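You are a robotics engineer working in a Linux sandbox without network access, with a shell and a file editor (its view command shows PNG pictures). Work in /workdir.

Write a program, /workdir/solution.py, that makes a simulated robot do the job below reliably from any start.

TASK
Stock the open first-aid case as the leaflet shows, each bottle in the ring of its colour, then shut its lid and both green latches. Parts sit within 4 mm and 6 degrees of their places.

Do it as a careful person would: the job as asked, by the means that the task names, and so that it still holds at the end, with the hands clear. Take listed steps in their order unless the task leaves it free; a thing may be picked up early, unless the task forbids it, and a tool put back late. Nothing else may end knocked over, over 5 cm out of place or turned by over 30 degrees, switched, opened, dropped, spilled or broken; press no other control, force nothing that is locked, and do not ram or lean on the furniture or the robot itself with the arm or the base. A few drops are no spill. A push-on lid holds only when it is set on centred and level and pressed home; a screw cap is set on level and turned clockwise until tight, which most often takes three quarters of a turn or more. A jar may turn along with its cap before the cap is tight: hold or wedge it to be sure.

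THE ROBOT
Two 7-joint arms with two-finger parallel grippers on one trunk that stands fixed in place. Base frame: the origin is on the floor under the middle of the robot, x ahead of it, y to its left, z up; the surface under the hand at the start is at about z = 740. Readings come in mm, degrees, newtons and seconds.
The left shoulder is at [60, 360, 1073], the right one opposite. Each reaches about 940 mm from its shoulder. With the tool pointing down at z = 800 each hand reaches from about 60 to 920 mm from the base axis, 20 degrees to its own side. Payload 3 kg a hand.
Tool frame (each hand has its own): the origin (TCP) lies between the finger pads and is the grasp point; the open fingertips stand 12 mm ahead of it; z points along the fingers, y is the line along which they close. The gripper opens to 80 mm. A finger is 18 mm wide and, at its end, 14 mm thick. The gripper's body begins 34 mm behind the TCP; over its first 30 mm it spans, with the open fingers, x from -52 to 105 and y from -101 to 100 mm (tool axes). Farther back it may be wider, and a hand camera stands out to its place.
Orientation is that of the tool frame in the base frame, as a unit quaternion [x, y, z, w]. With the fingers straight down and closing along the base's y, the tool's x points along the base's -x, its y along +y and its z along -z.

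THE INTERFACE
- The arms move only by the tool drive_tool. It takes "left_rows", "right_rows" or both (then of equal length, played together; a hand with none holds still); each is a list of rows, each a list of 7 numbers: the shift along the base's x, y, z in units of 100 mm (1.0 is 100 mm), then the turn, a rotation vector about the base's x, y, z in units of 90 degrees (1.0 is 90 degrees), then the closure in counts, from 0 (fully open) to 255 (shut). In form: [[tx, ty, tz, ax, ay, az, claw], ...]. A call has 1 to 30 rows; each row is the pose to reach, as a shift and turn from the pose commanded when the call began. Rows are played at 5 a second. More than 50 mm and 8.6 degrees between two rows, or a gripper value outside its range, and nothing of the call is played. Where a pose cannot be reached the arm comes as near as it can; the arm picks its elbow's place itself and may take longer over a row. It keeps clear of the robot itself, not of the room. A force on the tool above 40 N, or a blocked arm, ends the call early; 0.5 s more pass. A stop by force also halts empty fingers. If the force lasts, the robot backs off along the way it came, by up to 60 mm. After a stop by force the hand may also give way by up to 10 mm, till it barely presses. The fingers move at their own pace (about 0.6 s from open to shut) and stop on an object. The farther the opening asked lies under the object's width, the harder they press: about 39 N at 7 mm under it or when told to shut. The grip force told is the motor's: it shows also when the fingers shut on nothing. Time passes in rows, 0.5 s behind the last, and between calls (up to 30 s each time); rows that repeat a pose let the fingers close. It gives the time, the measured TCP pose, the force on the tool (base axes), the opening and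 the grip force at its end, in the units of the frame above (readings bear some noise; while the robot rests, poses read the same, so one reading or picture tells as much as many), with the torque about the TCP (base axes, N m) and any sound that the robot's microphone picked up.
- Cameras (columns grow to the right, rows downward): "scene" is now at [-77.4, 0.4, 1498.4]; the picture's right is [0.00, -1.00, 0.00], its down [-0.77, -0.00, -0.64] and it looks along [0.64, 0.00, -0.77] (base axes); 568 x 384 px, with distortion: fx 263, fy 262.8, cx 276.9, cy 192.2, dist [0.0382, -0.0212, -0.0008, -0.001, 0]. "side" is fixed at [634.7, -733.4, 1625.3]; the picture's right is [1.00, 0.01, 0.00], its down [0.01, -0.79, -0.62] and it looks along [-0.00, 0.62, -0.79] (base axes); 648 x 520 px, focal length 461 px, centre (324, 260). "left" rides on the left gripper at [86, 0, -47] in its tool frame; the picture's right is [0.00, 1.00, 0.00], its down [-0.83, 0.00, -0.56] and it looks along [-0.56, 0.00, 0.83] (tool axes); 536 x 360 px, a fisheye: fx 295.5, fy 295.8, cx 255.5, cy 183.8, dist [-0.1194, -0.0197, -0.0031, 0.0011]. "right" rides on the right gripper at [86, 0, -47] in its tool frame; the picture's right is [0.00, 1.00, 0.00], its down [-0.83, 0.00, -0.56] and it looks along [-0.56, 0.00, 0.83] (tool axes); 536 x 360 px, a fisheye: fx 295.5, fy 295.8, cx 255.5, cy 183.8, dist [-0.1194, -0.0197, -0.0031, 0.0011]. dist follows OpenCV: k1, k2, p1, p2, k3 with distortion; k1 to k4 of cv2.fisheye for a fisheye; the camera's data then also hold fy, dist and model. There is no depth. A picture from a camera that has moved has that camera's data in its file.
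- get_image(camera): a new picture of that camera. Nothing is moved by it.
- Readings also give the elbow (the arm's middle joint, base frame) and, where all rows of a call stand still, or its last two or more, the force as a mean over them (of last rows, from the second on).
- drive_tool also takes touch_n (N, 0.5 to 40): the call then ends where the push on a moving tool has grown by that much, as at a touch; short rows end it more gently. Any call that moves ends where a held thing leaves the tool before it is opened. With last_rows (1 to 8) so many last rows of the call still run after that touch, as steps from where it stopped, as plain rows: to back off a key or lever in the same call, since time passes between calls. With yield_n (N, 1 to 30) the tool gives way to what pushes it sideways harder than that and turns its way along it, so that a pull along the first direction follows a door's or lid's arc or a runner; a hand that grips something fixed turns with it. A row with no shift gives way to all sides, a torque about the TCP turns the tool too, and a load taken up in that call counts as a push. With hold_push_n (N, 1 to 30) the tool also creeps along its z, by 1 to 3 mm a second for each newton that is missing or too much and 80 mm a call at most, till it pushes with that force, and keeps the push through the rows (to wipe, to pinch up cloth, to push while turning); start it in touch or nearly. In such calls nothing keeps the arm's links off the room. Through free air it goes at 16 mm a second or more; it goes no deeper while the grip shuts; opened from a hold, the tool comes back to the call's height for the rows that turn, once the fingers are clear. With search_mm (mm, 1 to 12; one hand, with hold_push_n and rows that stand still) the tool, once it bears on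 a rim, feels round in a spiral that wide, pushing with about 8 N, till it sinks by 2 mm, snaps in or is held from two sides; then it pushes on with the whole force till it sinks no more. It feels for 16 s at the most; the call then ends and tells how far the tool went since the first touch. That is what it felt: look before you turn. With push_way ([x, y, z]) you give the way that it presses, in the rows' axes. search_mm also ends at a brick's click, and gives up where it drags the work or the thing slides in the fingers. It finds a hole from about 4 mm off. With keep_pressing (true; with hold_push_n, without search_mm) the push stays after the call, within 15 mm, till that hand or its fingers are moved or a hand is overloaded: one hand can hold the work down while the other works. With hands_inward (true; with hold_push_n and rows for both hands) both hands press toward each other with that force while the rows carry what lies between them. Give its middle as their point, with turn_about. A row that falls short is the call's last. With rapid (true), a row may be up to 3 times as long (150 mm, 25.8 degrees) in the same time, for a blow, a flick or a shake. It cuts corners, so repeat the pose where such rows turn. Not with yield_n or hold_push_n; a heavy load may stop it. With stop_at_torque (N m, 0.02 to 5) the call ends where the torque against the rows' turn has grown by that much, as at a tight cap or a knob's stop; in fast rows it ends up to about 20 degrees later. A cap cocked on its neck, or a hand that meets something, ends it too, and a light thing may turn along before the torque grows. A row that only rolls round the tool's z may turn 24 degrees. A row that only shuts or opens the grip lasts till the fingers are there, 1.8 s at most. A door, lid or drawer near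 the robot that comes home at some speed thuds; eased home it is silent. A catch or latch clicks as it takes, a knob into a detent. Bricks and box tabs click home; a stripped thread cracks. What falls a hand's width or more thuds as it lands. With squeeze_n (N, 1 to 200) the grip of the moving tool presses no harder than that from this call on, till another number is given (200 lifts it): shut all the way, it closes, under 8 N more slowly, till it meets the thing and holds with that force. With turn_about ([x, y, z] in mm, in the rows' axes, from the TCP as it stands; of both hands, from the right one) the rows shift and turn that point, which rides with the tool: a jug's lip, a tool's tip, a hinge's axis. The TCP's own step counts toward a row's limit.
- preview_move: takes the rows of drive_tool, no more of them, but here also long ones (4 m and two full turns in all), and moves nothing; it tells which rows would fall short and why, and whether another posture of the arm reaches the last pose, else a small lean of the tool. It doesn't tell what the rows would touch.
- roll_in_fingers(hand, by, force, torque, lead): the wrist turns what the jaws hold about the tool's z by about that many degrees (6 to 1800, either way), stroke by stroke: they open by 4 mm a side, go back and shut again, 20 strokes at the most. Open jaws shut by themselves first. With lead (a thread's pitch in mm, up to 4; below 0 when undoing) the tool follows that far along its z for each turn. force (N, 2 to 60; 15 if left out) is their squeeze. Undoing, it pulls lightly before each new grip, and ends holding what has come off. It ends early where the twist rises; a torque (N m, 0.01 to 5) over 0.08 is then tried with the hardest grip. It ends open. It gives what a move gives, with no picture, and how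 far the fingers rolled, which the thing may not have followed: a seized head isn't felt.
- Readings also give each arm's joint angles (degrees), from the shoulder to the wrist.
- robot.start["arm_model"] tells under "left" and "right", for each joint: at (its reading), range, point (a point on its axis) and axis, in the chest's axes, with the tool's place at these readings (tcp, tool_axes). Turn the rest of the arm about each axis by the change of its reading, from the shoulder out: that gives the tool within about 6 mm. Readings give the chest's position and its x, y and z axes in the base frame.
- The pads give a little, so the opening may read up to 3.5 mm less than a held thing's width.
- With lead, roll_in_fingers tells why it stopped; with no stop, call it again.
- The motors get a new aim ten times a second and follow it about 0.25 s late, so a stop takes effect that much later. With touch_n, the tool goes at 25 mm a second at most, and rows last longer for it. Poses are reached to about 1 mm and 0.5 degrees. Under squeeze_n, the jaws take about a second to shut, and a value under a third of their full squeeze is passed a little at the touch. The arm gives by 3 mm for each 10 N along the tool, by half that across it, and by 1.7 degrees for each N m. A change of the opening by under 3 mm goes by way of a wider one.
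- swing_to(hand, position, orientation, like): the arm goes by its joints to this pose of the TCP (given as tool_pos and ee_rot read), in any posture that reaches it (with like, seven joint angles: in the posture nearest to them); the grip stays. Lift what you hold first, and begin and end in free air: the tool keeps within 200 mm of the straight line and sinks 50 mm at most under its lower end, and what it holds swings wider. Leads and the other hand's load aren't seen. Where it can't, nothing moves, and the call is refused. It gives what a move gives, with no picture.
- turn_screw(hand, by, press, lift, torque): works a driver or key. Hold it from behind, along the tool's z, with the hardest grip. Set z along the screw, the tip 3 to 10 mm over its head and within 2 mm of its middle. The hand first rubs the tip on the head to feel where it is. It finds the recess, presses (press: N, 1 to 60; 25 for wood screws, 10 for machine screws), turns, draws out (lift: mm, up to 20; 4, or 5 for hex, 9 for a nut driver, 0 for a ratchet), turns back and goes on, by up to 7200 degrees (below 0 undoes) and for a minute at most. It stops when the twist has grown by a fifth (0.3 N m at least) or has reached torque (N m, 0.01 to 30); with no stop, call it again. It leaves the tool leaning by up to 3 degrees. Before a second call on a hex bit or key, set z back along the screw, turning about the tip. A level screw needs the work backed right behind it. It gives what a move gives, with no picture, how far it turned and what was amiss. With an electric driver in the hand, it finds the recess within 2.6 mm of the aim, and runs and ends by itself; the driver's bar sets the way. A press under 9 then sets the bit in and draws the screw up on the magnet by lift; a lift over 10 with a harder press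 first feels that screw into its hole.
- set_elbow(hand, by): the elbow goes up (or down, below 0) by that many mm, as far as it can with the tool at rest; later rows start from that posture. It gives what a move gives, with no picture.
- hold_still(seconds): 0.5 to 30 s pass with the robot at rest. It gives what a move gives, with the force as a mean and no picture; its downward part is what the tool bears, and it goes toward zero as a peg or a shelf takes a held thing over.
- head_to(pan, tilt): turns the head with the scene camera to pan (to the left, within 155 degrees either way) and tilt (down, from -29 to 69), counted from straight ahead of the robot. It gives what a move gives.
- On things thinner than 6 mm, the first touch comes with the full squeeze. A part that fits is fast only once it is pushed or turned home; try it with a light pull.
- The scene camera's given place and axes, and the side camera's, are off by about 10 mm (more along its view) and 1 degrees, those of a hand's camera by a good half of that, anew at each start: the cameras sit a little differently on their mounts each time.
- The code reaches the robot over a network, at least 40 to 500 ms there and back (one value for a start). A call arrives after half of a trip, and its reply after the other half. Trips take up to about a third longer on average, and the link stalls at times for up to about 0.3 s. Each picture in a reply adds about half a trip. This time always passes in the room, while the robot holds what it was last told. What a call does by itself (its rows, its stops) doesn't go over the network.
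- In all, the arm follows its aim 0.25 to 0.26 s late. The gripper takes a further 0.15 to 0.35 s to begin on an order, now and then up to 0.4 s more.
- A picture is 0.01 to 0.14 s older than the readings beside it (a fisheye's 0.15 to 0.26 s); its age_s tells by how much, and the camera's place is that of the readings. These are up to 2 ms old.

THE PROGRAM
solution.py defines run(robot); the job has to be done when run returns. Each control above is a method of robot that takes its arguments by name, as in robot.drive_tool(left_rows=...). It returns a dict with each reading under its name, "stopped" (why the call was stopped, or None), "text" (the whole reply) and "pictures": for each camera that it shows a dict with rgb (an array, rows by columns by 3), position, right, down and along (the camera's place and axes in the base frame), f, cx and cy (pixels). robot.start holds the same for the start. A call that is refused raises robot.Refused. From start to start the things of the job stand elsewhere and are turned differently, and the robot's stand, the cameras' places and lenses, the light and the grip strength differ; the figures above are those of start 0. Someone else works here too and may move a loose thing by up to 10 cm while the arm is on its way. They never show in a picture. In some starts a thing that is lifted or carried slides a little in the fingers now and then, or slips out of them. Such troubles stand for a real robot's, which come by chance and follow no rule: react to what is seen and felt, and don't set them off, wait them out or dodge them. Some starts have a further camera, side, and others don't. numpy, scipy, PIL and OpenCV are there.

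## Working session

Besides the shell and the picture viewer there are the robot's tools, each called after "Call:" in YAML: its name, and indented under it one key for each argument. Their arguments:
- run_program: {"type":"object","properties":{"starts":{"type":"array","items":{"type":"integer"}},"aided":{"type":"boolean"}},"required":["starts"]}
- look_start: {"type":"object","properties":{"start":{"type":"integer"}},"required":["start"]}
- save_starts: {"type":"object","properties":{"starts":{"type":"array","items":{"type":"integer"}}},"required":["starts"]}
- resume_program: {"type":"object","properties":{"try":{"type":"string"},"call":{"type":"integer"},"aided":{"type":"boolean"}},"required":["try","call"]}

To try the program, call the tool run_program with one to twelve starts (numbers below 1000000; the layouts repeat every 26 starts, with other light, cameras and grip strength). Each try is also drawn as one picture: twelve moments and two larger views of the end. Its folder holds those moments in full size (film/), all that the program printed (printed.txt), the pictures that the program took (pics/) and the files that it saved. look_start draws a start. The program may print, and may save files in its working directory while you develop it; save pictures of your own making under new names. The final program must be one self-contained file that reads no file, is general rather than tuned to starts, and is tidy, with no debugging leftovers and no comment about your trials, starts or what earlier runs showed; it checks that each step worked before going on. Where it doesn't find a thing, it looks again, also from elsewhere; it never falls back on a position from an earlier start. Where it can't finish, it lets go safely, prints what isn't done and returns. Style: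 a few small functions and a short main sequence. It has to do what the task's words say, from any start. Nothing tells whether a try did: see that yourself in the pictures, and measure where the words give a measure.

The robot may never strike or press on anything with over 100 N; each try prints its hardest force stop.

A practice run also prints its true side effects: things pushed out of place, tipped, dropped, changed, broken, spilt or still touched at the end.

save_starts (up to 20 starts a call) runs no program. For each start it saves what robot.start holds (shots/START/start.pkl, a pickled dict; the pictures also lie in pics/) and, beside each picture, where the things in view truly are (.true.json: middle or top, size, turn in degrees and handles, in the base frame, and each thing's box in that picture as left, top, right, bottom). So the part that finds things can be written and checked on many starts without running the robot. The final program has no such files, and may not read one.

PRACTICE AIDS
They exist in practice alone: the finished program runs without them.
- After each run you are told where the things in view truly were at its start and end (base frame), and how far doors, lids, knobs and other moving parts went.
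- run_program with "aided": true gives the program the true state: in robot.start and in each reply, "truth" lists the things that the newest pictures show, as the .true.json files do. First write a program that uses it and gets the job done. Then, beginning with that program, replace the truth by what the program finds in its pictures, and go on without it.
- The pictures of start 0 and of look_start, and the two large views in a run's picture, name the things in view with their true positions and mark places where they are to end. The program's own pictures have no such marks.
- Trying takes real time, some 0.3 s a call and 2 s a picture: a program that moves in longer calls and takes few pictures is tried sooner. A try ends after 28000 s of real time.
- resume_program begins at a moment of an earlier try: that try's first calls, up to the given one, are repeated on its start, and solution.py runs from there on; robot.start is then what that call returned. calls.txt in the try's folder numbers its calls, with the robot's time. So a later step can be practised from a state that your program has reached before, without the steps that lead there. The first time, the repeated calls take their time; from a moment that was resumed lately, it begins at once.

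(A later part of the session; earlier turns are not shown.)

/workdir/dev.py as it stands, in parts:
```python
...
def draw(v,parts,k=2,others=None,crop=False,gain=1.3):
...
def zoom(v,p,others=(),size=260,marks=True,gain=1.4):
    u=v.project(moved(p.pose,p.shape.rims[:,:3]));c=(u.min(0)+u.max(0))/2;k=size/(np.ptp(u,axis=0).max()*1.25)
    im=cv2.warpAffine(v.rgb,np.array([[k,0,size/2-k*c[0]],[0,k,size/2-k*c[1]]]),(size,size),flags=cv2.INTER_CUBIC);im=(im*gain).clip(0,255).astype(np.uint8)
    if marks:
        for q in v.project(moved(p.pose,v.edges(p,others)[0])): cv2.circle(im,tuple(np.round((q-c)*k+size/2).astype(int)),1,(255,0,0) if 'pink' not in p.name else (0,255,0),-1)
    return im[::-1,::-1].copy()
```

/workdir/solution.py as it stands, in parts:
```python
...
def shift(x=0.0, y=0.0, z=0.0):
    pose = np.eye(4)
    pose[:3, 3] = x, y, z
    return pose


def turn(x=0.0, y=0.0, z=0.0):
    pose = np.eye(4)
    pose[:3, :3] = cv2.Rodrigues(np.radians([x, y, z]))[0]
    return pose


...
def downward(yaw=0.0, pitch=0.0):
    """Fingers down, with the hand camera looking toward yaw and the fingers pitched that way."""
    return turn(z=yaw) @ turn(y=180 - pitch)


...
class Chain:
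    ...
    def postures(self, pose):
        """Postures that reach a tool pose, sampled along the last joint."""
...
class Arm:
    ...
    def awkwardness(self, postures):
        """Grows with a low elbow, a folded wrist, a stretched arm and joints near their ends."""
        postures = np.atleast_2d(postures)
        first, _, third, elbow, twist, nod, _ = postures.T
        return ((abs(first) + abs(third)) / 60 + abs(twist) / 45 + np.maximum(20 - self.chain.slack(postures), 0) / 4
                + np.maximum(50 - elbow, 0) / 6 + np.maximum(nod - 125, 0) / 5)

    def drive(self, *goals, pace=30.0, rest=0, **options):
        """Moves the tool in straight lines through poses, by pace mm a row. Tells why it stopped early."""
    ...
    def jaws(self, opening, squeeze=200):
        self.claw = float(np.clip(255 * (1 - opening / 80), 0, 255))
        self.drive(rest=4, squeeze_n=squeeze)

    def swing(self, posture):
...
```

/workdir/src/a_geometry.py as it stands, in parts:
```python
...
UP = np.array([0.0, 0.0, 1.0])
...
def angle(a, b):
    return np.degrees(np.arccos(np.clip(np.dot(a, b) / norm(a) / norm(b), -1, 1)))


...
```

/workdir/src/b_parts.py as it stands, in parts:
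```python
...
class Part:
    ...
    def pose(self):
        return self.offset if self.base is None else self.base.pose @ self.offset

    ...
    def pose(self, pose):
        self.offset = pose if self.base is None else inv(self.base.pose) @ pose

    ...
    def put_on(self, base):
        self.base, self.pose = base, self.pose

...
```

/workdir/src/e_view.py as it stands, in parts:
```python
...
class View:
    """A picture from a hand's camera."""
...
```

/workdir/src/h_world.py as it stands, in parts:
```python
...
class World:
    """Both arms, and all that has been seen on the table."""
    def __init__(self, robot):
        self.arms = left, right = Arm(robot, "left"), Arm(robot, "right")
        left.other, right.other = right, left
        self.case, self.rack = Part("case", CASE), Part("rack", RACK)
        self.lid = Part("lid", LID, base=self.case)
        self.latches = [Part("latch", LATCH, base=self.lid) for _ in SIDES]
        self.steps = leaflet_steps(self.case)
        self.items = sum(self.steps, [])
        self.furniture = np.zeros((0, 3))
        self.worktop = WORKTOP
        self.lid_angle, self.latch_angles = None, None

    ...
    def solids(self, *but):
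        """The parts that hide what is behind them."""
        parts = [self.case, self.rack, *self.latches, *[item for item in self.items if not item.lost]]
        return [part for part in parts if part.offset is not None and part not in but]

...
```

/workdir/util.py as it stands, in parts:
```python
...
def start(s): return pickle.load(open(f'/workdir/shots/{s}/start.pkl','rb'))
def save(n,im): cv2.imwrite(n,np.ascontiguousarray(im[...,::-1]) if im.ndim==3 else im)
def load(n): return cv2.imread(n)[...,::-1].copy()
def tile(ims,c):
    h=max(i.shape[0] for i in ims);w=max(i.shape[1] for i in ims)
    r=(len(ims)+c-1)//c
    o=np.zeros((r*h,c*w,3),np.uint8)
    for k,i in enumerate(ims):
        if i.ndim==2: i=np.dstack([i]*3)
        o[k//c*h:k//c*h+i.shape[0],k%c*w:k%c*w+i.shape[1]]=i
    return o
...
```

```bash
cd /workdir && head -62 runs/015_start0/log.txt | cut -c1-170; echo; grep -E "plan|insp|drag" runs/015_start0/log.txt | sed -n 7,14p; echo; grep -E "plan|insp|drag|down|grip|way|slid" runs/015_start1/log.txt | head -36 | cut -c1-170
```

```text
70s #0 stock case [] 105.00
70s #1 plan low divider left True 10.25 [0.0 0.0 40.0]
102s #2 spot low divider 0.82 [0.4 -0.4 -0.0 -0.0 0.0 -0.0] err[0.4 -0.1 -0.0]
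106s #3 spot low divider 0.69 [0.2 -0.4 -0.0 0.0 -0.0 -0.1] err[0.5 -0.5 -0.0]
111s #4 grip low divider 2.20 [-0.2 -0.4 0.3 -0.0 -0.2 0.1]
119s #5 load low divider 0.64 [0.2 0.4 0.0 -0.2 -0.1 -0.2] 0.85 [-0.1 0.7 0.7 -0.7 -0.3 -0.2] err[-0.4 0.7 -1.1]
119s #6 spot case 0.59 [-0.5 -0.1 0.0 0.0 0.0 0.1] err[-0.4 -0.5 0.2]
123s #7 load low divider 0.86 [0.0 0.1 0.0 -0.1 -0.0 0.0] 0.75 [-0.1 0.1 1.4 -0.2 0.2 0.1] err[-0.3 0.8 -3.1]
123s #8 spot case 0.54 [-0.1 -0.0 0.0 0.0 0.0 -0.0] err[-0.5 -0.5 0.2]
125s #9 over low divider [-0.2 -0.1 -0.3 0.1 -0.1 0.0]
134s #10 down low divider 0 74 0 0.51 [0.3 -0.4 -0.8] None
141s #11 insp low divider 0.89 [-0.8 0.1 0.0] 0.93 [3.5 0.7] 0.90 err[1.8 1.5 -3.4]
141s #12 plan tall divider left True 6.66 [0.0 0.0 66.0]
147s #13 spot tall divider 0.87 [0.5 -0.6 -0.0 -0.0 -0.0 -0.2] err[0.4 -0.4 -0.0]
151s #14 spot tall divider 0.56 [0.1 0.1 0.0 0.0 0.0 0.2] err[0.5 -0.3 -0.0]
156s #15 grip tall divider 2.40 [0.3 -0.1 -0.3 -0.2 0.0 0.2]
164s #16 load tall divider 0.78 [0.3 0.7 0.0 -0.4 -0.0 -0.3] 0.83 [0.2 1.0 1.4 -0.7 0.1 -0.2] err[0.3 0.7 -1.0]
164s #17 spot case 0.62 [0.7 0.0 -0.0 0.0 0.0 -0.0] err[0.2 -0.5 0.2]
168s #18 load tall divider 0.82 [0.3 0.3 0.0 -0.2 -0.1 -0.1] 0.83 [0.1 0.4 1.2 -0.3 -0.1 -0.0] err[-0.1 0.2 -0.9]
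168s #19 spot case 0.60 [-0.1 0.1 0.0 0.0 0.0 -0.1] err[0.1 -0.3 0.2]
170s #20 over tall divider [0.4 0.5 -0.3 0.0 0.1 -0.2]
179s stopped: stopped in row 9 (left hand): the force on the tool changed by as much as was asked; the commanded pose now lies on the row's line, as far along as the tool
179s #21 down tall divider 0 74 0 1.04 [-1.0 0.4 0.1] stopped in row 9 (left hand): 
187s #22 insp tall divider 0.86 [-1.3 0.5 -0.2] 0.86 [2.0 1.9] 0.89 err[-0.1 -0.6 -2.4]
187s #23 plan syrup carton left True 24.05 [0.0 0.0 41.1]
209s #24 spot syrup carton 0.55 [0.4 0.1 -0.0 0.0 0.0 -0.1] err[-0.4 -0.1 0.0]
213s #25 spot syrup carton 0.37 [-0.1 0.1 -0.0 -0.0 -0.0 -0.1] err[-0.5 0.0 0.0]
218s #26 grip syrup carton 51.00 [-0.5 -0.1 -0.2 -0.1 -0.1 0.1]
230s #27 load syrup carton 0.53 [-0.0 0.5 0.0 0.1 -0.1 0.3] 0.58 [-0.2 0.6 0.4 0.3 -0.3 -0.0] err[-0.1 -0.8 0.3]
230s #28 spot case 0.55 [0.0 -0.4 0.0 0.0 0.0 -0.1] err[-0.9 0.2 0.2]
236s #29 load syrup carton 0.45 [-0.0 -0.1 0.0 -0.0 -0.2 -0.2] 0.68 [-0.6 -0.6 1.7 -0.0 -0.3 -0.5] err[-0.5 0.1 -1.6]
238s #30 over syrup carton [-0.1 -0.2 0.1 0.1 -0.2 0.1]
239s #31 down syrup carton 0 2 26 0.55 [0.2 0.4 -1.8] None
246s #32 insp syrup carton 0.69 [-1.4 -0.7 -0.2] 0.71 [0.8 1.0] 0.21 err[0.3 -0.6 -1.3]
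246s #33 plan bottle carrier right True 8.43 [0.0 0.0 74.0]
267s #34 spot bottle carrier 0.51 [-0.0 -0.2 0.0 0.0 0.0 -0.1] err[-0.3 -0.5 -0.5]
271s #35 spot bottle carrier 0.45 [-0.1 -0.0 0.0 0.0 0.0 0.1] err[-0.4 -0.5 -0.5]
271s #36 watch spirit bottle 0.10
271s #37 watch beige roll 0.10
276s #38 grip bottle carrier 13.30 [0.5 0.1 -0.5 -0.2 -0.1 0.1]
286s #39 load bottle carrier 0.56 [0.2 0.2 0.0 0.0 -0.2 -0.1] 0.61 [0.6 0.3 -0.5 -0.0 -0.4 -0.1] err[0.4 -0.5 0.9]
290s #40 load bottle carrier 0.60 [0.4 -0.0 0.0 0.1 -0.2 -0.1] 0.59 [0.6 -0.0 -0.4 0.2 -0.3 -0.1] err[0.5 -0.5 -0.0]
292s #41 over bottle carrier [-0.3 0.4 -0.5 -0.1 0.2 -0.1]
293s stopped: stopped in row 3 (right hand): the force on the tool changed by as much as was asked; the commanded pose now lies on the row's line, as far along as the too
293s #42 down bottle carrier 0 74 0 73.67 [-0.1 -0.3 0.6] stopped in row 3 (right hand):
301s #43 load bottle carrier 0.61 [-0.0 0.2 0.0 -0.1 -0.1 -0.1] 0.61 [-0.0 0.2 -0.2 -0.2 -0.3 -0.1] err[0.6 -0.5 0.5]
301s #44 spot case 0.23 [5.5 -3.8 -0.0 -0.0 0.0 -0.8] err[-0.5 -0.6 0.2]
304s #45 over bottle carrier [0.8 -0.2 0.3 -0.0 -0.1 -0.1]
305s stopped: stopped in row 3 (right hand): the force on the tool changed by as much as was asked; the commanded pose now lies on the row's line, as far along as the too
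305s #46 down bottle carrier 1 74 0 73.57 [-1.0 0.0 -0.6] stopped in row 3 (right hand):
312s #47 load bottle carrier 0.58 [-0.3 -0.5 -0.0 0.1 -0.2 -0.1] 0.59 [-0.3 -0.5 -0.3 0.0 -0.3 -0.2] err[0.8 -0.5 0.1]
312s #48 spot case 0.41 [-0.1 0.4 0.0 0.0 0.0 0.3] err[-0.6 -0.2 0.2]
315s #49 over bottle carrier [0.3 -0.3 -0.0 0.3 -0.2 0.1]
324s #50 down bottle carrier 2 74 0 1.53 [0.4 0.1 3.0] None
334s #51 load bottle carrier 0.57 [-0.0 0.1 -0.0 -0.1 -0.0 -0.1] 0.59 [0.0 0.1 -0.5 -0.1 -0.1 -0.1] err[0.2 -0.1 0.0]
334s #52 spot case 0.26 [-0.2 0.2 0.0 0.0 0.0 -0.0] err[-0.7 0.0 0.2]
336s #53 over bottle carrier [-0.1 0.1 -0.0 0.4 -0.1 -0.0]
345s #54 down bottle carrier 3 74 0 1.75 [-0.6 -1.0 2.4] None
355s #55 load bottle carrier 0.59 [0.1 0.0 -0.0 0.1 -0.0 -0.2] 0.59 [0.2 0.0 -0.2 0.1 -0.0 -0.2] err[0.3 -0.8 -0.0]
355s #56 spot case 0.28 [-0.1 0.0 0.0 0.0 0.0 0.0] err[-0.8 0.1 0.2]
358s #57 over bottle carrier [-0.4 -0.1 0.0 -0.0 -0.0 0.1]
359s stopped: stopped in row 4 (right hand): the force on the tool changed by as much as was asked; the commanded pose now lies on the row's line, as far along as the too

246s #33 plan bottle carrier right True 8.43 [0.0 0.0 74.0]
749s #185 insp bottle carrier 0.60 [-0.7 -0.1 0.1] 0.65 [1.7 1.0] 0.69 err[0.2 0.1 -0.7]
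749s #186 plan wipes pack left False 3.02 [0.0 0.0 29.9]
797s #191 plan wipes pack left False 3.71 [0.0 0.0 29.9]
830s #196 plan wipes pack left False 4.95 [0.0 0.0 29.9]
862s #201 plan wipes pack left False 4.96 [0.0 0.0 29.9]
896s #206 plan wipes pack left False 4.96 [0.0 0.0 29.9]
930s #211 plan wipes pack left False 4.98 [0.0 0.0 29.9]

81s #1 plan low divider left True 12.88 [25.0 0.0 40.0]
125s #4 grip low divider 2.40 [-0.1 0.0 -0.3 0.1 -0.1 -0.0]
152s #10 down low divider 0 74 2 0.18 [-0.3 -0.3 -0.2] None
161s #11 insp low divider 0.83 [0.3 -0.5 0.1] 0.88 [4.1 0.1] 0.95 err[1.2 -2.1 -3.4]
161s #12 plan tall divider left True 6.72 [0.0 0.0 66.0]
180s #15 grip tall divider 2.40 [-0.3 -0.2 -0.7 0.1 -0.0 0.2]
212s #21 down tall divider 0 74 0 0.32 [-1.5 -0.2 -0.3] None
221s #22 insp tall divider 0.81 [0.2 0.2 0.1] 0.82 [2.3 0.6] 0.95 err[-1.2 1.7 -1.5]
221s #23 plan syrup carton left True 21.74 [0.0 0.0 41.1]
249s #28 grip syrup carton 50.30 [-0.1 0.2 -0.0 0.1 0.2 -0.2]
271s #32 down syrup carton 0 2 28 0.43 [0.5 0.0 -1.6] None
280s #33 insp syrup carton 0.72 [-0.1 -0.2 0.1] 0.74 [1.5 0.5] 0.21 err[0.3 0.3 -0.8]
297s #35 plan wipes pack left True 22.77 [0.0 0.0 29.9]
322s #38 grip wipes pack 51.40 [-0.0 0.4 -0.0 -0.1 0.1 0.1]
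342s #43 down wipes pack 0 2 36 0.59 [0.1 0.2 -0.4] None
351s #44 insp wipes pack 0.66 [3.2 -1.2 -0.4] 0.71 [3.2 1.4] 0.83 err[0.2 0.1 -1.9]
351s #45 plan bottle carrier right True 11.17 [0.0 0.0 74.0]
377s #48 grip bottle carrier 13.30 [0.1 -0.1 0.3 -0.2 0.0 0.2]
399s #52 down bottle carrier 0 74 0 68.27 [-0.4 0.6 1.0] stopped in row 6 (right hand):
421s #56 down bottle carrier 1 74 0 1.27 [-1.1 -0.3 0.7] stopped in row 9 (right hand):
430s #57 insp bottle carrier 0.39 [0.6 0.6 -0.5] 0.54 [1.6 0.9] 0.65 err[-0.0 0.0 0.1]
430s #58 plan iodine bottle right True 14.02 [0.0 0.0 80.0]
455s #61 grip iodine bottle 25.10 [-0.1 0.3 -0.3 -0.2 0.1 -0.2]
482s #68 down iodine bottle 0 20 0 1.57 [-0.4 -0.8 0.6] stopped in row 12 (right hand)
497s #73 down iodine bottle 1 20 0 15.44 [-0.4 -0.7 0.0] stopped in row 5 (right hand):
511s #78 down iodine bottle 2 20 0 16.69 [-0.7 -0.7 -0.4] stopped in row 5 (right hand):
527s #83 down iodine bottle 3 20 0 1.98 [-1.2 -0.1 0.4] stopped in row 12 (right hand)
543s #88 down iodine bottle 4 20 0 1.83 [0.3 -1.1 0.7] stopped in row 12 (right hand)
560s #93 down iodine bottle 5 20 0 1.62 [-1.7 -1.0 2.9] None
576s #98 down iodine bottle 6 20 0 1.85 [-0.4 -1.2 1.7] None
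592s #103 down iodine bottle 7 20 0 1.79 [-0.4 -1.3 2.8] None
609s #108 down iodine bottle 8 20 0 1.80 [-0.7 -1.8 3.2] None
625s #113 down iodine bottle 9 20 0 2.02 [0.0 -0.9 3.4] None
641s #118 down iodine bottle 10 20 0 1.65 [-0.3 0.0 2.6] None
657s #123 down iodine bottle 11 20 0 1.87 [-0.5 -0.2 5.6] None
684s #131 down iodine bottle 0 20 0 17.33 [0.2 -0.3 -0.9] stopped in row 4 (right hand):
```

```bash
cd /workdir && cat > rp.py <<'EOF'
from dev import *
class Run:
    def __init__(s,name):
        s.dir=sorted(glob.glob(f'/workdir/runs/*{name}'))[-1];s.d=pickle.load(open(s.dir+'/rec.pkl','rb'));s.rec=s.d['rec']
        s.w=World(types.SimpleNamespace(start=s.d['start']));s.w.furniture=s.d['furniture'];s.w.worktop=s.d['worktop']
        s.parts=[s.w.case,s.w.rack,s.w.lid,*s.w.latches,*s.w.items];s.arms={a.side:a for a in s.w.arms}
    def view(s,m):
        a=s.arms[m['side']];keep=a.pose,a.width;a.pose,a.width=m['pose'],m['width'];v=View(m['pic'],a);a.pose,a.width=keep;return v
    def at(s,k):
        r=s.rec[k];w=s.w
        for a,(q,T,wd,m,wh) in zip(w.arms,r['arms']): a.posture,a.pose,a.aim,a.width,a.mount,a.white,a.held=q,T,T,wd,m,wh,None
        for p,T,l in zip(s.parts,r['poses'],r['lost']): p.base,p.offset,p.lost=None,T,l
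        for p,b in zip(s.parts,r['bases']):
            if b is not None:
                p.put_on(s.arms[b] if isinstance(b,str) else s.parts[b])
                if isinstance(b,str): s.arms[b].held=p
        w.lid_angle,w.latch_angles=r['lid']
        return w,s.parts[r['idx']],[s.view(m) for m in r['views']]
    def moves(s,tol=2.5):
        last={}
        for r in s.rec:
            for t in r['truth'] or []:
                if 'roll' in t['name'] or 'gauze' in t['name']: continue
                n=t['name'];c=np.array(t['centre'])
                if n in last and norm(c-last[n])>tol and n.split()[-2] not in r['line'] or n in last and 'case' in n and norm(c-last[n])>tol: print('  ',r['line'][:32],'|',n,c-last[n])
                last[n]=c
EOF
python - <<'EOF'
from rp import *
for n in ('015_start0','015_start1'): print(n);Run(n).moves()
EOF
grep -h heard runs/015*/log.txt | head; grep stopped: runs/015*/log.txt | cut -d: -f4- | cut -c1-260 | sed 's/w=.*//' | sort | uniq -c
```

```text
015_start0
   246s #32 insp syrup carton 0.69  | first-aid case [ 5. -3.  0.]
   246s #32 insp syrup carton 0.69  | low divider [ 4. -4.  0.]
   246s #32 insp syrup carton 0.69  | tall divider [ 5. -3.  0.]
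015_start1
   351s #44 insp wipes pack 0.66 [3 | first-aid case [4. 3. 0.]
   351s #44 insp wipes pack 0.66 [3 | low divider [5. 3. 0.]
   351s #44 insp wipes pack 0.66 [3 | tall divider [4. 4. 0.]
   351s #44 insp wipes pack 0.66 [3 | chest syrup carton [4. 2. 0.]
   586s #99 load iodine bottle 0.56 | first-aid case [3. 1. 0.]
   602s #104 load iodine bottle 0.5 | low divider [2. 2. 0.]
   602s #104 load iodine bottle 0.5 | tall divider [2. 2. 0.]
   602s #104 load iodine bottle 0.5 | chest syrup carton [3. 1. 0.]
   602s #104 load iodine bottle 0.5 | blue wipes pack [2. 2. 0.]
   693s #132 load iodine bottle 0.3 | first-aid case [2. 2. 0.]
   693s #132 load iodine bottle 0.3 | tall divider [3. 2. 0.]
   936s #210 load iodine bottle 0.5 | first-aid case [2. 2. 0.]
   1126s #273 load iodine bottle 0. | first-aid case [2. 2. 0.]
   1126s #273 load iodine bottle 0. | low divider [2. 2. 0.]
   1126s #273 load iodine bottle 0. | tall divider [2. 2. 0.]
   1126s #273 load iodine bottle 0. | chest syrup carton [3. 1. 0.]
   1126s #273 load iodine bottle 0. | blue wipes pack [2. 2. 0.]
   1187s #293 load iodine bottle 0. | first-aid case [2. 2. 0.]
   1187s #293 load iodine bottle 0. | chest syrup carton [2. 2. 0.]
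   1187s #293 load iodine bottle 0. | blue wipes pack [2. 2. 0.]
   1280s #325 load iodine bottle 0. | first-aid case [1. 3. 0.]
   1280s #325 load iodine bottle 0. | low divider [2. 2. 0.]
   1280s #325 load iodine bottle 0. | tall divider [2. 3. 0.]
   1280s #325 load iodine bottle 0. | chest syrup carton [3. 1. 0.]
   1280s #325 load iodine bottle 0. | blue wipes pack [1. 3. 0.]
   1325s #340 load iodine bottle 0. | first-aid case [2. 2. 0.]
   1325s #340 load iodine bottle 0. | low divider [2. 2. 0.]
   1325s #340 load iodine bottle 0. | tall divider [2. 3. 0.]
   1325s #340 load iodine bottle 0. | chest syrup carton [2. 2. 0.]
   1325s #340 load iodine bottle 0. | blue wipes pack [2. 2. 0.]
   1374s #355 load iodine bottle 0. | first-aid case [3. 1. 0.]
   1374s #355 load iodine bottle 0. | low divider [3. 2. 0.]
   1374s #355 load iodine bottle 0. | tall divider [3. 1. 0.]
   1374s #355 load iodine bottle 0. | chest syrup carton [3. 1. 0.]
   1391s #360 load iodine bottle 0. | first-aid case [2. 3. 0.]
   1391s #360 load iodine bottle 0. | low divider [2. 2. 0.]
   1391s #360 load iodine bottle 0. | tall divider [1. 3. 0.]
   1391s #360 load iodine bottle 0. | chest syrup carton [2. 2. 0.]
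   1391s #360 load iodine bottle 0. | blue wipes pack [2. 2. 0.]
     90  the force on the tool changed by as much as was asked; the commanded pose now lies on the row's line, as far along as the tool got 
```

```bash
cd /workdir && python - <<'EOF'
from rp import *
ims=[]
for n,ks in (('015_start0',(29,32,39,43)),('015_start1',(41,44,62,69))):
    R=Run(n)
    for k,r in enumerate(R.rec[:70]):
        if r['tag']=='insp': print(r['line'][:30],[a[2] for a in r['arms']])
    for k in ks:
        w,p,V=R.at(k);print(R.rec[k]['line'][:30],len(V))
        for v in V[-1:]: ims.append(draw(v,[p,w.case]+([p.host] if getattr(p,'host',w.case) is not w.case else []),1,w.solids()))
save('v/a.png',tile(ims,3))
EOF
sed -n 68,100p runs/015_start1/log.txt | grep -v stopped: | cut -c1-150
```

```text
141s #11 insp low divider 0.89 [17.3, 80.1]
187s #22 insp tall divider 0.8 [17.4, 80.1]
246s #32 insp syrup carton 0.6 [55.6, 80.1]
236s #29 load syrup carton 0.4 1
246s #32 insp syrup carton 0.6 2
286s #39 load bottle carrier 0 1
301s #43 load bottle carrier 0 2
161s #11 insp low divider 0.83 [17.4, 80.3]
221s #22 insp tall divider 0.8 [17.3, 80.3]
280s #33 insp syrup carton 0.7 [55.7, 80.3]
351s #44 insp wipes pack 0.66  [55.2, 80.3]
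430s #57 insp bottle carrier 0 [55.2, 28.4]
338s #41 load wipes pack 0.48  1
351s #44 insp wipes pack 0.66  2
469s #62 load iodine bottle 0. 1
492s #69 load iodine bottle 0. 2
476s #65 load iodine bottle 0.40 [0.3 -0.2 0.0 0.0 0.1 0.0] 0.75 [1.3 0.0 1.8 -0.1 2.0 -0.2] err[-0.5 -0.6 0.6]
476s #66 spot case 0.36 [-0.0 -0.5 0.0 0.0 0.0 -0.1] err[0.3 0.3 0.2]
478s #67 over iodine bottle [-0.4 -0.3 -0.2 0.1 0.1 -0.1]
482s #68 down iodine bottle 0 20 0 1.57 [-0.4 -0.8 0.6] stopped in row 12 (right hand)
492s #69 load iodine bottle 0.49 [0.2 0.2 0.0 -0.0 0.1 -0.0] 0.51 [0.9 0.4 -0.3 -0.1 0.2 -0.2] err[-0.5 -0.3 0.3]
492s #70 spot case 0.33 [0.4 0.4 0.0 0.0 -0.0 0.1] err[-0.2 -0.3 0.2]
492s #71 spot bottle carrier 0.29 [0.4 0.2 0.0 -0.0 -0.0 0.2] err[0.6 0.0 -1.3]
495s #72 over iodine bottle [0.1 0.5 0.3 0.1 -0.5 0.1]
497s #73 down iodine bottle 1 20 0 15.44 [-0.4 -0.7 0.0] stopped in row 5 (right hand):
507s #74 load iodine bottle 0.51 [-0.3 0.2 -0.0 -0.0 -0.1 -0.1] 0.51 [-0.9 -0.0 -0.9 0.0 -1.0 0.0] err[-0.6 -0.3 0.4]
507s #75 spot case 0.34 [0.7 0.4 0.0 0.0 0.0 0.1] err[0.5 0.1 0.2]
507s #76 spot bottle carrier 0.33 [-0.2 -0.0 0.0 -0.0 -0.0 -0.2] err[-0.0 0.5 -1.3]
510s #77 over iodine bottle [-0.0 -0.1 -0.8 0.1 0.1 -0.1]
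511s #78 down iodine bottle 2 20 0 16.69 [-0.7 -0.7 -0.4] stopped in row 5 (right hand):
521s #79 load iodine bottle 0.49 [0.1 -0.1 -0.0 -0.0 -0.0 -0.1] 0.55 [0.4 0.0 -1.1 -0.2 -0.6 -0.3] err[-0.6 -0.2 1.1]
521s #80 spot case 0.34 [1.1 0.6 0.0 0.0 0.0 -0.0] err[-0.5 -0.3 0.2]
521s #81 spot bottle carrier 0.31 [-0.0 0.4 0.0 -0.0 -0.0 0.5] err[0.0 0.5 -1.3]
524s #82 over iodine bottle [-0.4 -0.1 -0.7 -0.3 0.3 0.3]
527s #83 down iodine bottle 3 20 0 1.98 [-1.2 -0.1 0.4] stopped in row 12 (right hand)
537s #84 load iodine bottle 0.54 [-0.1 -0.2 -0.0 0.0 -0.1 0.0] 0.57 [-0.4 -0.3 -0.7 0.1 -0.7 0.2] err[0.1 -0.1 0.6]
537s #85 spot case 0.36 [2.0 1.6 0.0 0.0 0.0 0.4] err[-0.5 0.3 0.2]
537s #86 spot bottle carrier 0.27 [-0.1 0.2 0.0 -0.0 -0.0 -0.1] err[0.5 0.9 -1.3]
540s #87 over iodine bottle [0.1 -0.1 -0.0 -0.2 -0.0 0.3]
543s #88 down iodine bottle 4 20 0 1.83 [0.3 -1.1 0.7] stopped in row 12 (right hand)
553s #89 load iodine bottle 0.62 [0.0 0.2 0.0 -0.0 0.1 -0.1] 0.61 [0.7 0.3 -0.3 -0.1 0.3 -0.2] err[-0.5 -0.9 0.8]
553s #90 spot case 0.34 [0.8 0.9 0.0 0.0 0.0 0.2] err[0.3 0.2 0.2]
553s #91 spot bottle carrier 0.29 [-0.2 0.3 0.0 -0.0 -0.0 0.2] err[1.0 0.3 -1.3]
556s #92 over iodine bottle [0.1 0.1 -0.0 -0.1 -0.0 0.1]
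```

View /workdir/v/a.png

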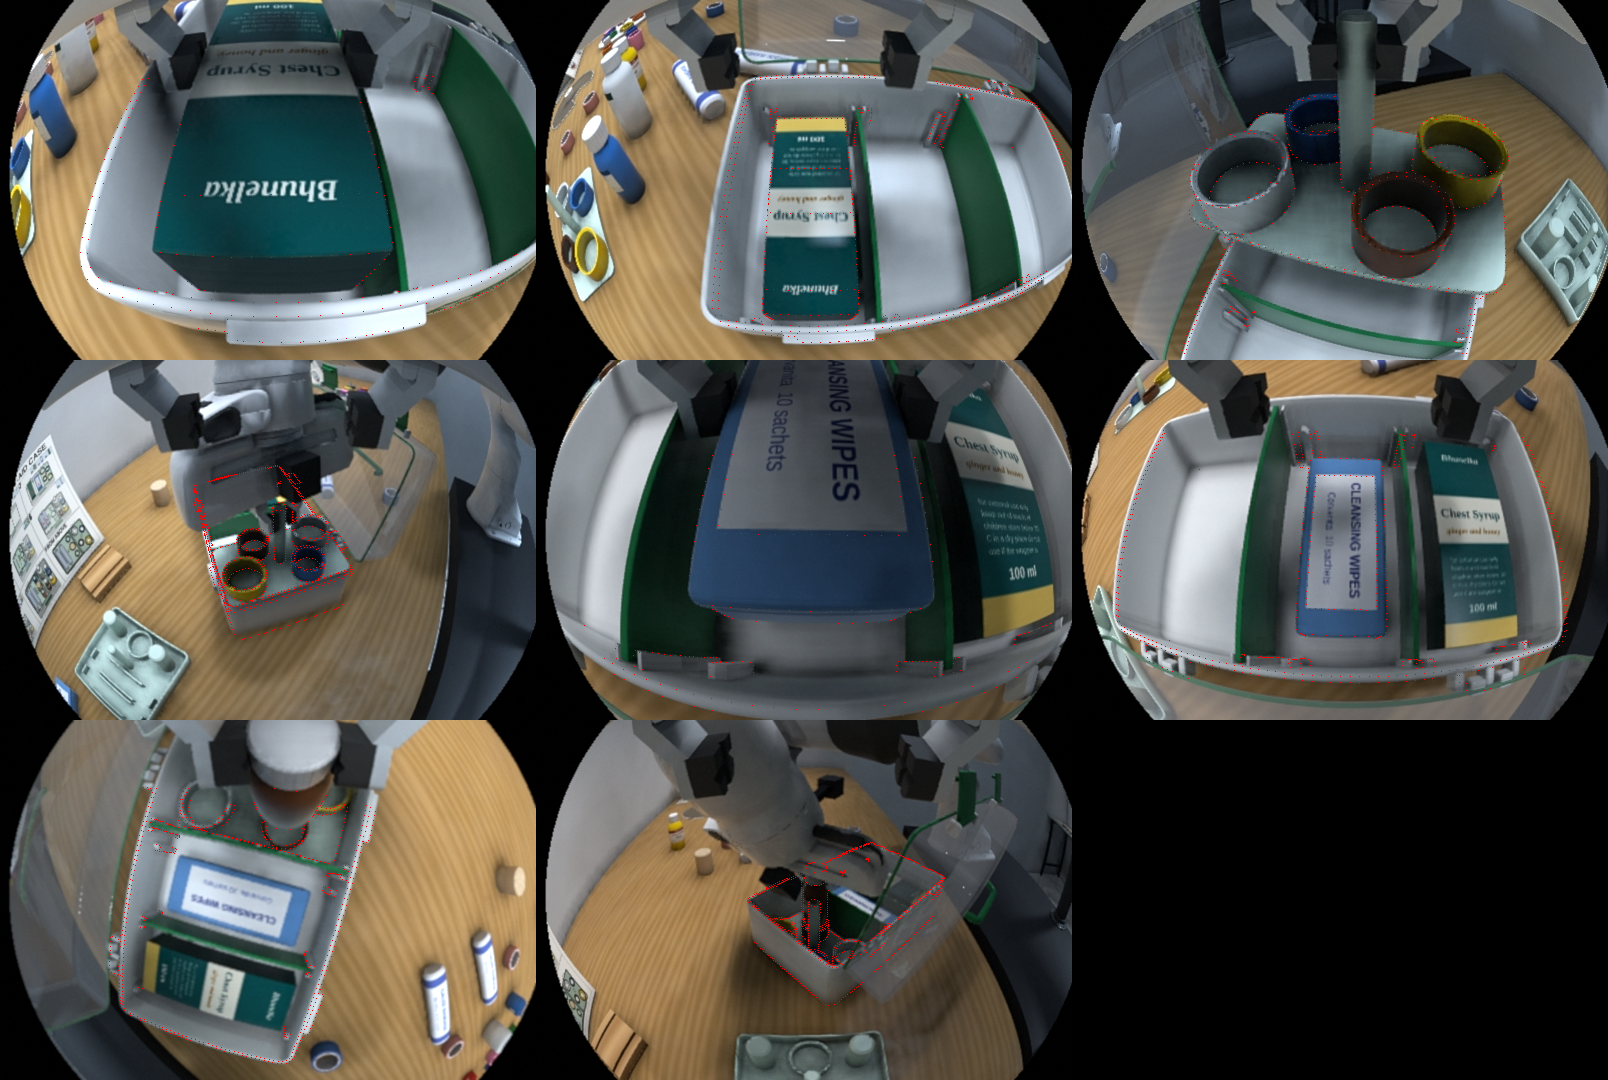

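```bash
cd /workdir && cat > x1.py <<'EOF'


def run(robot):
    w=World(robot);L=w.arms[0]
    t=[t for t in robot.start['truth'] if 'carton' in t['name']][0]
    T=shift(*t['centre'][:2],781)@turn(z=t['yaw'])@downward(-90)
    Q=L.chain.postures(shift(z=150)@T);L.swing(Q[L.awkwardness(Q).argmin()]);L.drive(T,pace=15,rest=2)
    c=lambda o:255*(1-o/80)
    def call(rows,**k):
        t0=robot.hold_still(seconds=.5)['time_s'];r=robot.drive_tool(left_rows=rows,**k);ws=[r['left_gripper_width']];ws+=[robot.hold_still(seconds=.5)['left_gripper_width'] for _ in range(2)]
        return f"{r['time_s']-t0:.1f}s {ws}"+''.join(' | '+l[:150] for l in r['text'].splitlines() if not l.startswith(('left_','right_','chest','head','time')))
    for o in (54,55.4,57,60):
        print(o,'shut',call([[0]*6+[255]]*4))
        print(o,'jump still',call([[0]*6+[c(o)]]))
        call([[0]*6+[255]]*4)
        print(o,'jump still sq',call([[0]*6+[c(o)]],squeeze_n=200))
        call([[0]*6+[255]]*4)
        print(o,'jump moving',call([[0,0,.01,0,0,0,c(o)]]));call([[0,0,-.01,0,0,0,c(o)]])
        call([[0]*6+[255]]*4)
        print(o,'ramp',call([[0]*6+[c(x)] for x in np.linspace(45,o,8)]))
EOF
cat src/*.py x1.py > solution.py
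```

```text
(no output)
```

Call:
run_program:
  starts: [0]
  aided: true

```text
start 0: the program ran to its end; ended at 176 s after 146 calls; force stops 0; side effects: none; picture: runs/016_start0/film.png
truly, at the start (base frame, mm): first-aid case middle [509.0, 0.0, 780.0], turned 138.0 degrees; low divider middle [721.0, 187.0, 767.0], turned -92.0 degrees; tall divider middle [771.0, 186.0, 780.0], turned -92.0 degrees; chest syrup carton middle [387.0, 412.0, 760.0], turned 52.0 degrees; blue wipes pack middle [632.0, 489.0, 754.0], turned -157.0 degrees; spirit bottle middle [651.0, -289.0, 798.0], turned 60.0 degrees; lotion bottle middle [634.0, -381.0, 789.0], turned -168.0 degrees; saline bottle middle [688.0, -203.0, 788.0], turned 80.0 degrees; iodine bottle middle [900.0, -403.0, 784.0], turned -116.0 degrees; bottle carrier middle [791.0, -221.0, 784.0], turned 178.0 degrees; sleeved gauze bandage middle [490.0, -244.0, 754.0], turned -157.0 degrees; sleeved gauze bandage middle [568.0, -275.0, 754.0], turned 176.0 degrees; pink strapping roll middle [794.0, -404.0, 752.0], turned -74.0 degrees; pink strapping roll middle [724.0, -452.0, 752.0], turned -52.0 degrees; blue strapping roll middle [430.0, -505.0, 752.0], turned 118.0 degrees; blue strapping roll middle [340.0, -251.0, 752.0], turned 149.0 degrees
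truly, at the end (base frame, mm): first-aid case middle [509.0, 0.0, 780.0], turned 138.0 degrees; low divider middle [721.0, 187.0, 767.0], turned -92.0 degrees; tall divider middle [771.0, 186.0, 780.0], turned -92.0 degrees; chest syrup carton middle [387.0, 412.0, 760.0], turned 52.0 degrees; blue wipes pack middle [632.0, 489.0, 754.0], turned -157.0 degrees; spirit bottle middle [651.0, -289.0, 798.0], turned 60.0 degrees; lotion bottle middle [634.0, -381.0, 789.0], turned -168.0 degrees; saline bottle middle [688.0, -203.0, 788.0], turned 80.0 degrees; iodine bottle middle [900.0, -403.0, 784.0], turned -116.0 degrees; bottle carrier middle [791.0, -221.0, 784.0], turned 178.0 degrees; sleeved gauze bandage middle [490.0, -244.0, 754.0], turned -157.0 degrees; sleeved gauze bandage middle [568.0, -275.0, 754.0], turned 176.0 degrees; pink strapping roll middle [794.0, -404.0, 752.0], turned -74.0 degrees; pink strapping roll middle [724.0, -452.0, 752.0], turned -52.0 degrees; blue strapping roll middle [430.0, -505.0, 752.0], turned 118.0 degrees; blue strapping roll middle [340.0, -251.0, 752.0], turned 149.0 degrees
54 shut 1.9s [50.4, 50.4, 50.4] | left joints allow a turn about the tool's z of: [210.0, -210.0]
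54 jump still 1.3s [53.8, 53.8, 53.8] | left joints allow a turn about the tool's z of: [210.0, -210.0]
54 jump still sq 1.2s [53.5, 53.5, 53.5] | left joints allow a turn about the tool's z of: [210.0, -210.0]
54 jump moving 1.3s [53.5, 53.5, 53.5] | left joints allow a turn about the tool's z of: [210.0, -210.0]
54 ramp 3.3s [53.9, 53.9, 53.9] | left joints allow a turn about the tool's z of: [210.0, -210.0]
55.4 shut 1.7s [50.6, 50.6, 50.6] | left joints allow a turn about the tool's z of: [210.0, -210.0]
55.4 jump still 0.9s [55.3, 55.3, 55.3] | left joints allow a turn about the tool's z of: [210.0, -210.0]
55.4 jump still sq 1.4s [55.6, 55.6, 55.6] | left joints allow a turn about the tool's z of: [210.0, -210.0]
55.4 jump moving 1.3s [55.5, 55.5, 55.5] | left joints allow a turn about the tool's z of: [210.0, -210.0]
55.4 ramp 2.8s [55.4, 55.4, 55.4] | left joints allow a turn about the tool's z of: [210.0, -210.0]
57 shut 1.6s [50.4, 50.4, 50.4] | left joints allow a turn about the tool's z of: [210.0, -210.0]
57 jump still 1.4s [56.6, 56.6, 56.6] | left joints allow a turn about the tool's z of: [210.0, -210.0]
57 jump still sq 1.4s [56.6, 56.6, 56.6] | left joints allow a turn about the tool's z of: [210.0, -210.0]
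57 jump moving 1.2s [56.6, 56.6, 56.6] | left joints allow a turn about the tool's z of: [210.0, -210.0]
57 ramp 3.0s [57.2, 57.2, 57.2] | left joints allow a turn about the tool's z of: [210.0, -210.0]
60 shut 1.7s [50.8, 50.8, 50.8] | left joints allow a turn about the tool's z of: [210.0, -210.0]
60 jump still 1.2s [59.9, 59.9, 59.9] | left joints allow a turn about the tool's z of: [210.0, -210.0]
60 jump still sq 1.1s [59.4, 59.4, 59.4] | left joints allow a turn about the tool's z of: [210.0, -210.0]
60 jump moving 1.3s [59.6, 59.6, 59.6] | left joints allow a turn about the tool's z of: [210.0, -210.0]
60 ramp 3.6s [59.8, 59.8, 59.8] | left joints allow a turn about the tool's z of: [210.0, -210.0]
```

```bash
cd /workdir && cat > x1.py <<'EOF'


def run(robot):
    w=World(robot);L=w.arms[0]
    get=lambda tr,n:[t for t in tr if n in t['name']][0]
    t=get(robot.start['truth'],'carton');k=get(robot.start['truth'],'case')
    C=shift(*k['centre'][:2],740)@turn(z=k['yaw'])@shift(y=-2.5)
    T=shift(*t['centre'][:2],785)@turn(z=t['yaw'])@downward(-90)
    Q=L.chain.postures(shift(z=150)@T);L.swing(Q[L.awkwardness(Q).argmin()]);L.drive(T,pace=15,rest=2);L.jaws(0)
    G=C@shift(200,25,45.5)@downward(-90)
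    print(L.drive(shift(z=100)@T,shift(z=100)@G,G,pace=15))
    L.drive(shift(*(-C[:3,0]*8))@L.aim,pace=2)
    c=lambda o:255*(1-o/80)
    where=lambda:np.dot(get(robot.get_image(camera='scene')['truth'],'case')['centre'],-C[:3,0])
    for name,os,kw in [('j',[54],{}),('j',[55.4],{}),('j4',[55.4]*4,dict(squeeze_n=200)),('j',[56.5]*4,{}),('j',[58]*4,{}),('ramp',np.linspace(45,55.4,8),{}),('ramp',np.linspace(45,54,8),{}),('two',[54],{}),('two',[55.4],{}),('j',[53],{})]:
        L.jaws(0);L.drive(shift(*(-C[:3,0]*8))@L.aim,pace=2,rest=2)
        if name=='two': L.jaws(0,5)
        a=where();w0=L.width
        r=robot.drive_tool(left_rows=[[0]*6+[c(o)] for o in os],**kw);L.claw=c(os[-1])
        print(name,w0,'->',r['left_gripper_width'],'case pushed',round(where()-a,1),round(a))
EOF
cat src/*.py x1.py > solution.py
```

```text
(no output)
```

Call:
run_program:
  starts: [0]
  aided: true

```text
start 0: the program ran to its end; ended at 75 s after 58 calls; force stops 0; side effects: none; picture: runs/017_start0/film.png
truly, at the start (base frame, mm): first-aid case middle [509.0, 0.0, 780.0], turned 138.0 degrees; low divider middle [721.0, 187.0, 767.0], turned -92.0 degrees; tall divider middle [771.0, 186.0, 780.0], turned -92.0 degrees; chest syrup carton middle [387.0, 412.0, 760.0], turned 52.0 degrees; blue wipes pack middle [632.0, 489.0, 754.0], turned -157.0 degrees; spirit bottle middle [651.0, -289.0, 798.0], turned 60.0 degrees; lotion bottle middle [634.0, -381.0, 789.0], turned -168.0 degrees; saline bottle middle [688.0, -203.0, 788.0], turned 80.0 degrees; iodine bottle middle [900.0, -403.0, 784.0], turned -116.0 degrees; bottle carrier middle [791.0, -221.0, 784.0], turned 178.0 degrees; sleeved gauze bandage middle [490.0, -244.0, 754.0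], turned -157.0 degrees; sleeved gauze bandage middle [568.0, -275.0, 754.0], turned 176.0 degrees; pink strapping roll middle [794.0, -404.0, 752.0], turned -74.0 degrees; pink strapping roll middle [724.0, -452.0, 752.0], turned -52.0 degrees; blue strapping roll middle [430.0, -505.0, 752.0], turned 118.0 degrees; blue strapping roll middle [340.0, -251.0, 752.0], turned 149.0 degrees
truly, at the end (base frame, mm): first-aid case middle [570.0, -61.0, 780.0], turned 136.0 degrees; low divider middle [721.0, 187.0, 767.0], turned -92.0 degrees; tall divider middle [771.0, 186.0, 780.0], turned -92.0 degrees; chest syrup carton middle [410.0, 59.0, 760.0], turned 138.0 degrees; blue wipes pack middle [632.0, 489.0, 754.0], turned -157.0 degrees; spirit bottle middle [651.0, -289.0, 798.0], turned 60.0 degrees; lotion bottle middle [634.0, -381.0, 789.0], turned -168.0 degrees; saline bottle middle [688.0, -203.0, 788.0], turned 80.0 degrees; iodine bottle middle [900.0, -403.0, 784.0], turned -116.0 degrees; bottle carrier middle [791.0, -221.0, 784.0], turned 178.0 degrees; sleeved gauze bandage middle [490.0, -244.0, 754.0], turned -157.0 degrees; sleeved gauze bandage middle [568.0, -275.0, 754.0], turned 176.0 degrees; pink strapping roll middle [794.0, -404.0, 752.0], turned -74.0 degrees; pink strapping roll middle [724.0, -452.0, 752.0], turned -52.0 degrees; blue strapping roll middle [430.0, -505.0, 752.0], turned 118.0 degrees; blue strapping roll middle [340.0, -251.0, 752.0], turned 149.0 degrees
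None
j 50.8 -> 53.4 case pushed 9.1 383
j 50.6 -> 55.8 case pushed 2.8 392
j4 50.5 -> 55.5 case pushed 7.8 399
j 50.6 -> 56.2 case pushed 4.2 408
j 50.3 -> 58.2 case pushed 6.3 416
ramp 50.4 -> 55.7 case pushed 8.5 423
ramp 50.6 -> 54.3 case pushed 9.2 432
two 51.9 -> 55.8 case pushed 7.7 441
two 51.7 -> 55.6 case pushed 1.4 449
j 50.7 -> 52.8 case pushed 8.5 456
```

```bash
cd /workdir; python - <<'EOF'
from rp import *
R=Run('015_start1');ims=[]
for k in (59,60,62,65,69,74):
    w,p,V=R.at(k);print(R.rec[k]['line'][:130],[(t['tilt']) for t in R.rec[k]['truth'] if 'iod' in t['name']],angle(p.pose[:3,2],UP).round(1))
    if k in(62,65): p.offset=inv(p.grips[[round(np.degrees(np.arcsin(g[2,0]))) for c,g in p.grips].index(round(np.degrees(np.arcsin(inv(p.offset)[2,0]))/10)*10)][1])
    if k<69: ims+=[zoom(V[0],p,w.solids(p),400,m,2) for m in (0,1)]
save('v/a.png',tile(ims,4))
EOF
```

```text
445s #59 spot iodine bottle 0.32 [-0.8 -0.2 0.0 0.0 -0.0 0.0] err[0.0 0.6 0.4] [0] 0.0
450s #60 spot iodine bottle 0.47 [-0.3 -0.1 0.0 -0.0 -0.0 0.0] err[-0.3 0.5 0.4] [0] 0.0
469s #62 load iodine bottle 0.56 [-0.5 0.2 -0.0 -0.0 0.0 -0.0] 0.55 [0.9 0.1 -1.6 0.0 -0.2 0.0] err[-0.2 0.4 2.5] [0] 0.1
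476s #65 load iodine bottle 0.40 [0.3 -0.2 0.0 0.0 0.1 0.0] 0.75 [1.3 0.0 1.8 -0.1 2.0 -0.2] err[-0.5 -0.6 0.6] [0] 2.1
492s #69 load iodine bottle 0.49 [0.2 0.2 0.0 -0.0 0.1 -0.0] 0.51 [0.9 0.4 -0.3 -0.1 0.2 -0.2] err[-0.5 -0.3 0.3] [2] 0.6
507s #74 load iodine bottle 0.51 [-0.3 0.2 -0.0 -0.0 -0.1 -0.1] 0.51 [-0.9 -0.0 -0.9 0.0 -1.0 0.0] err[-0.6 -0.3 0.4] [2] 1.0
```

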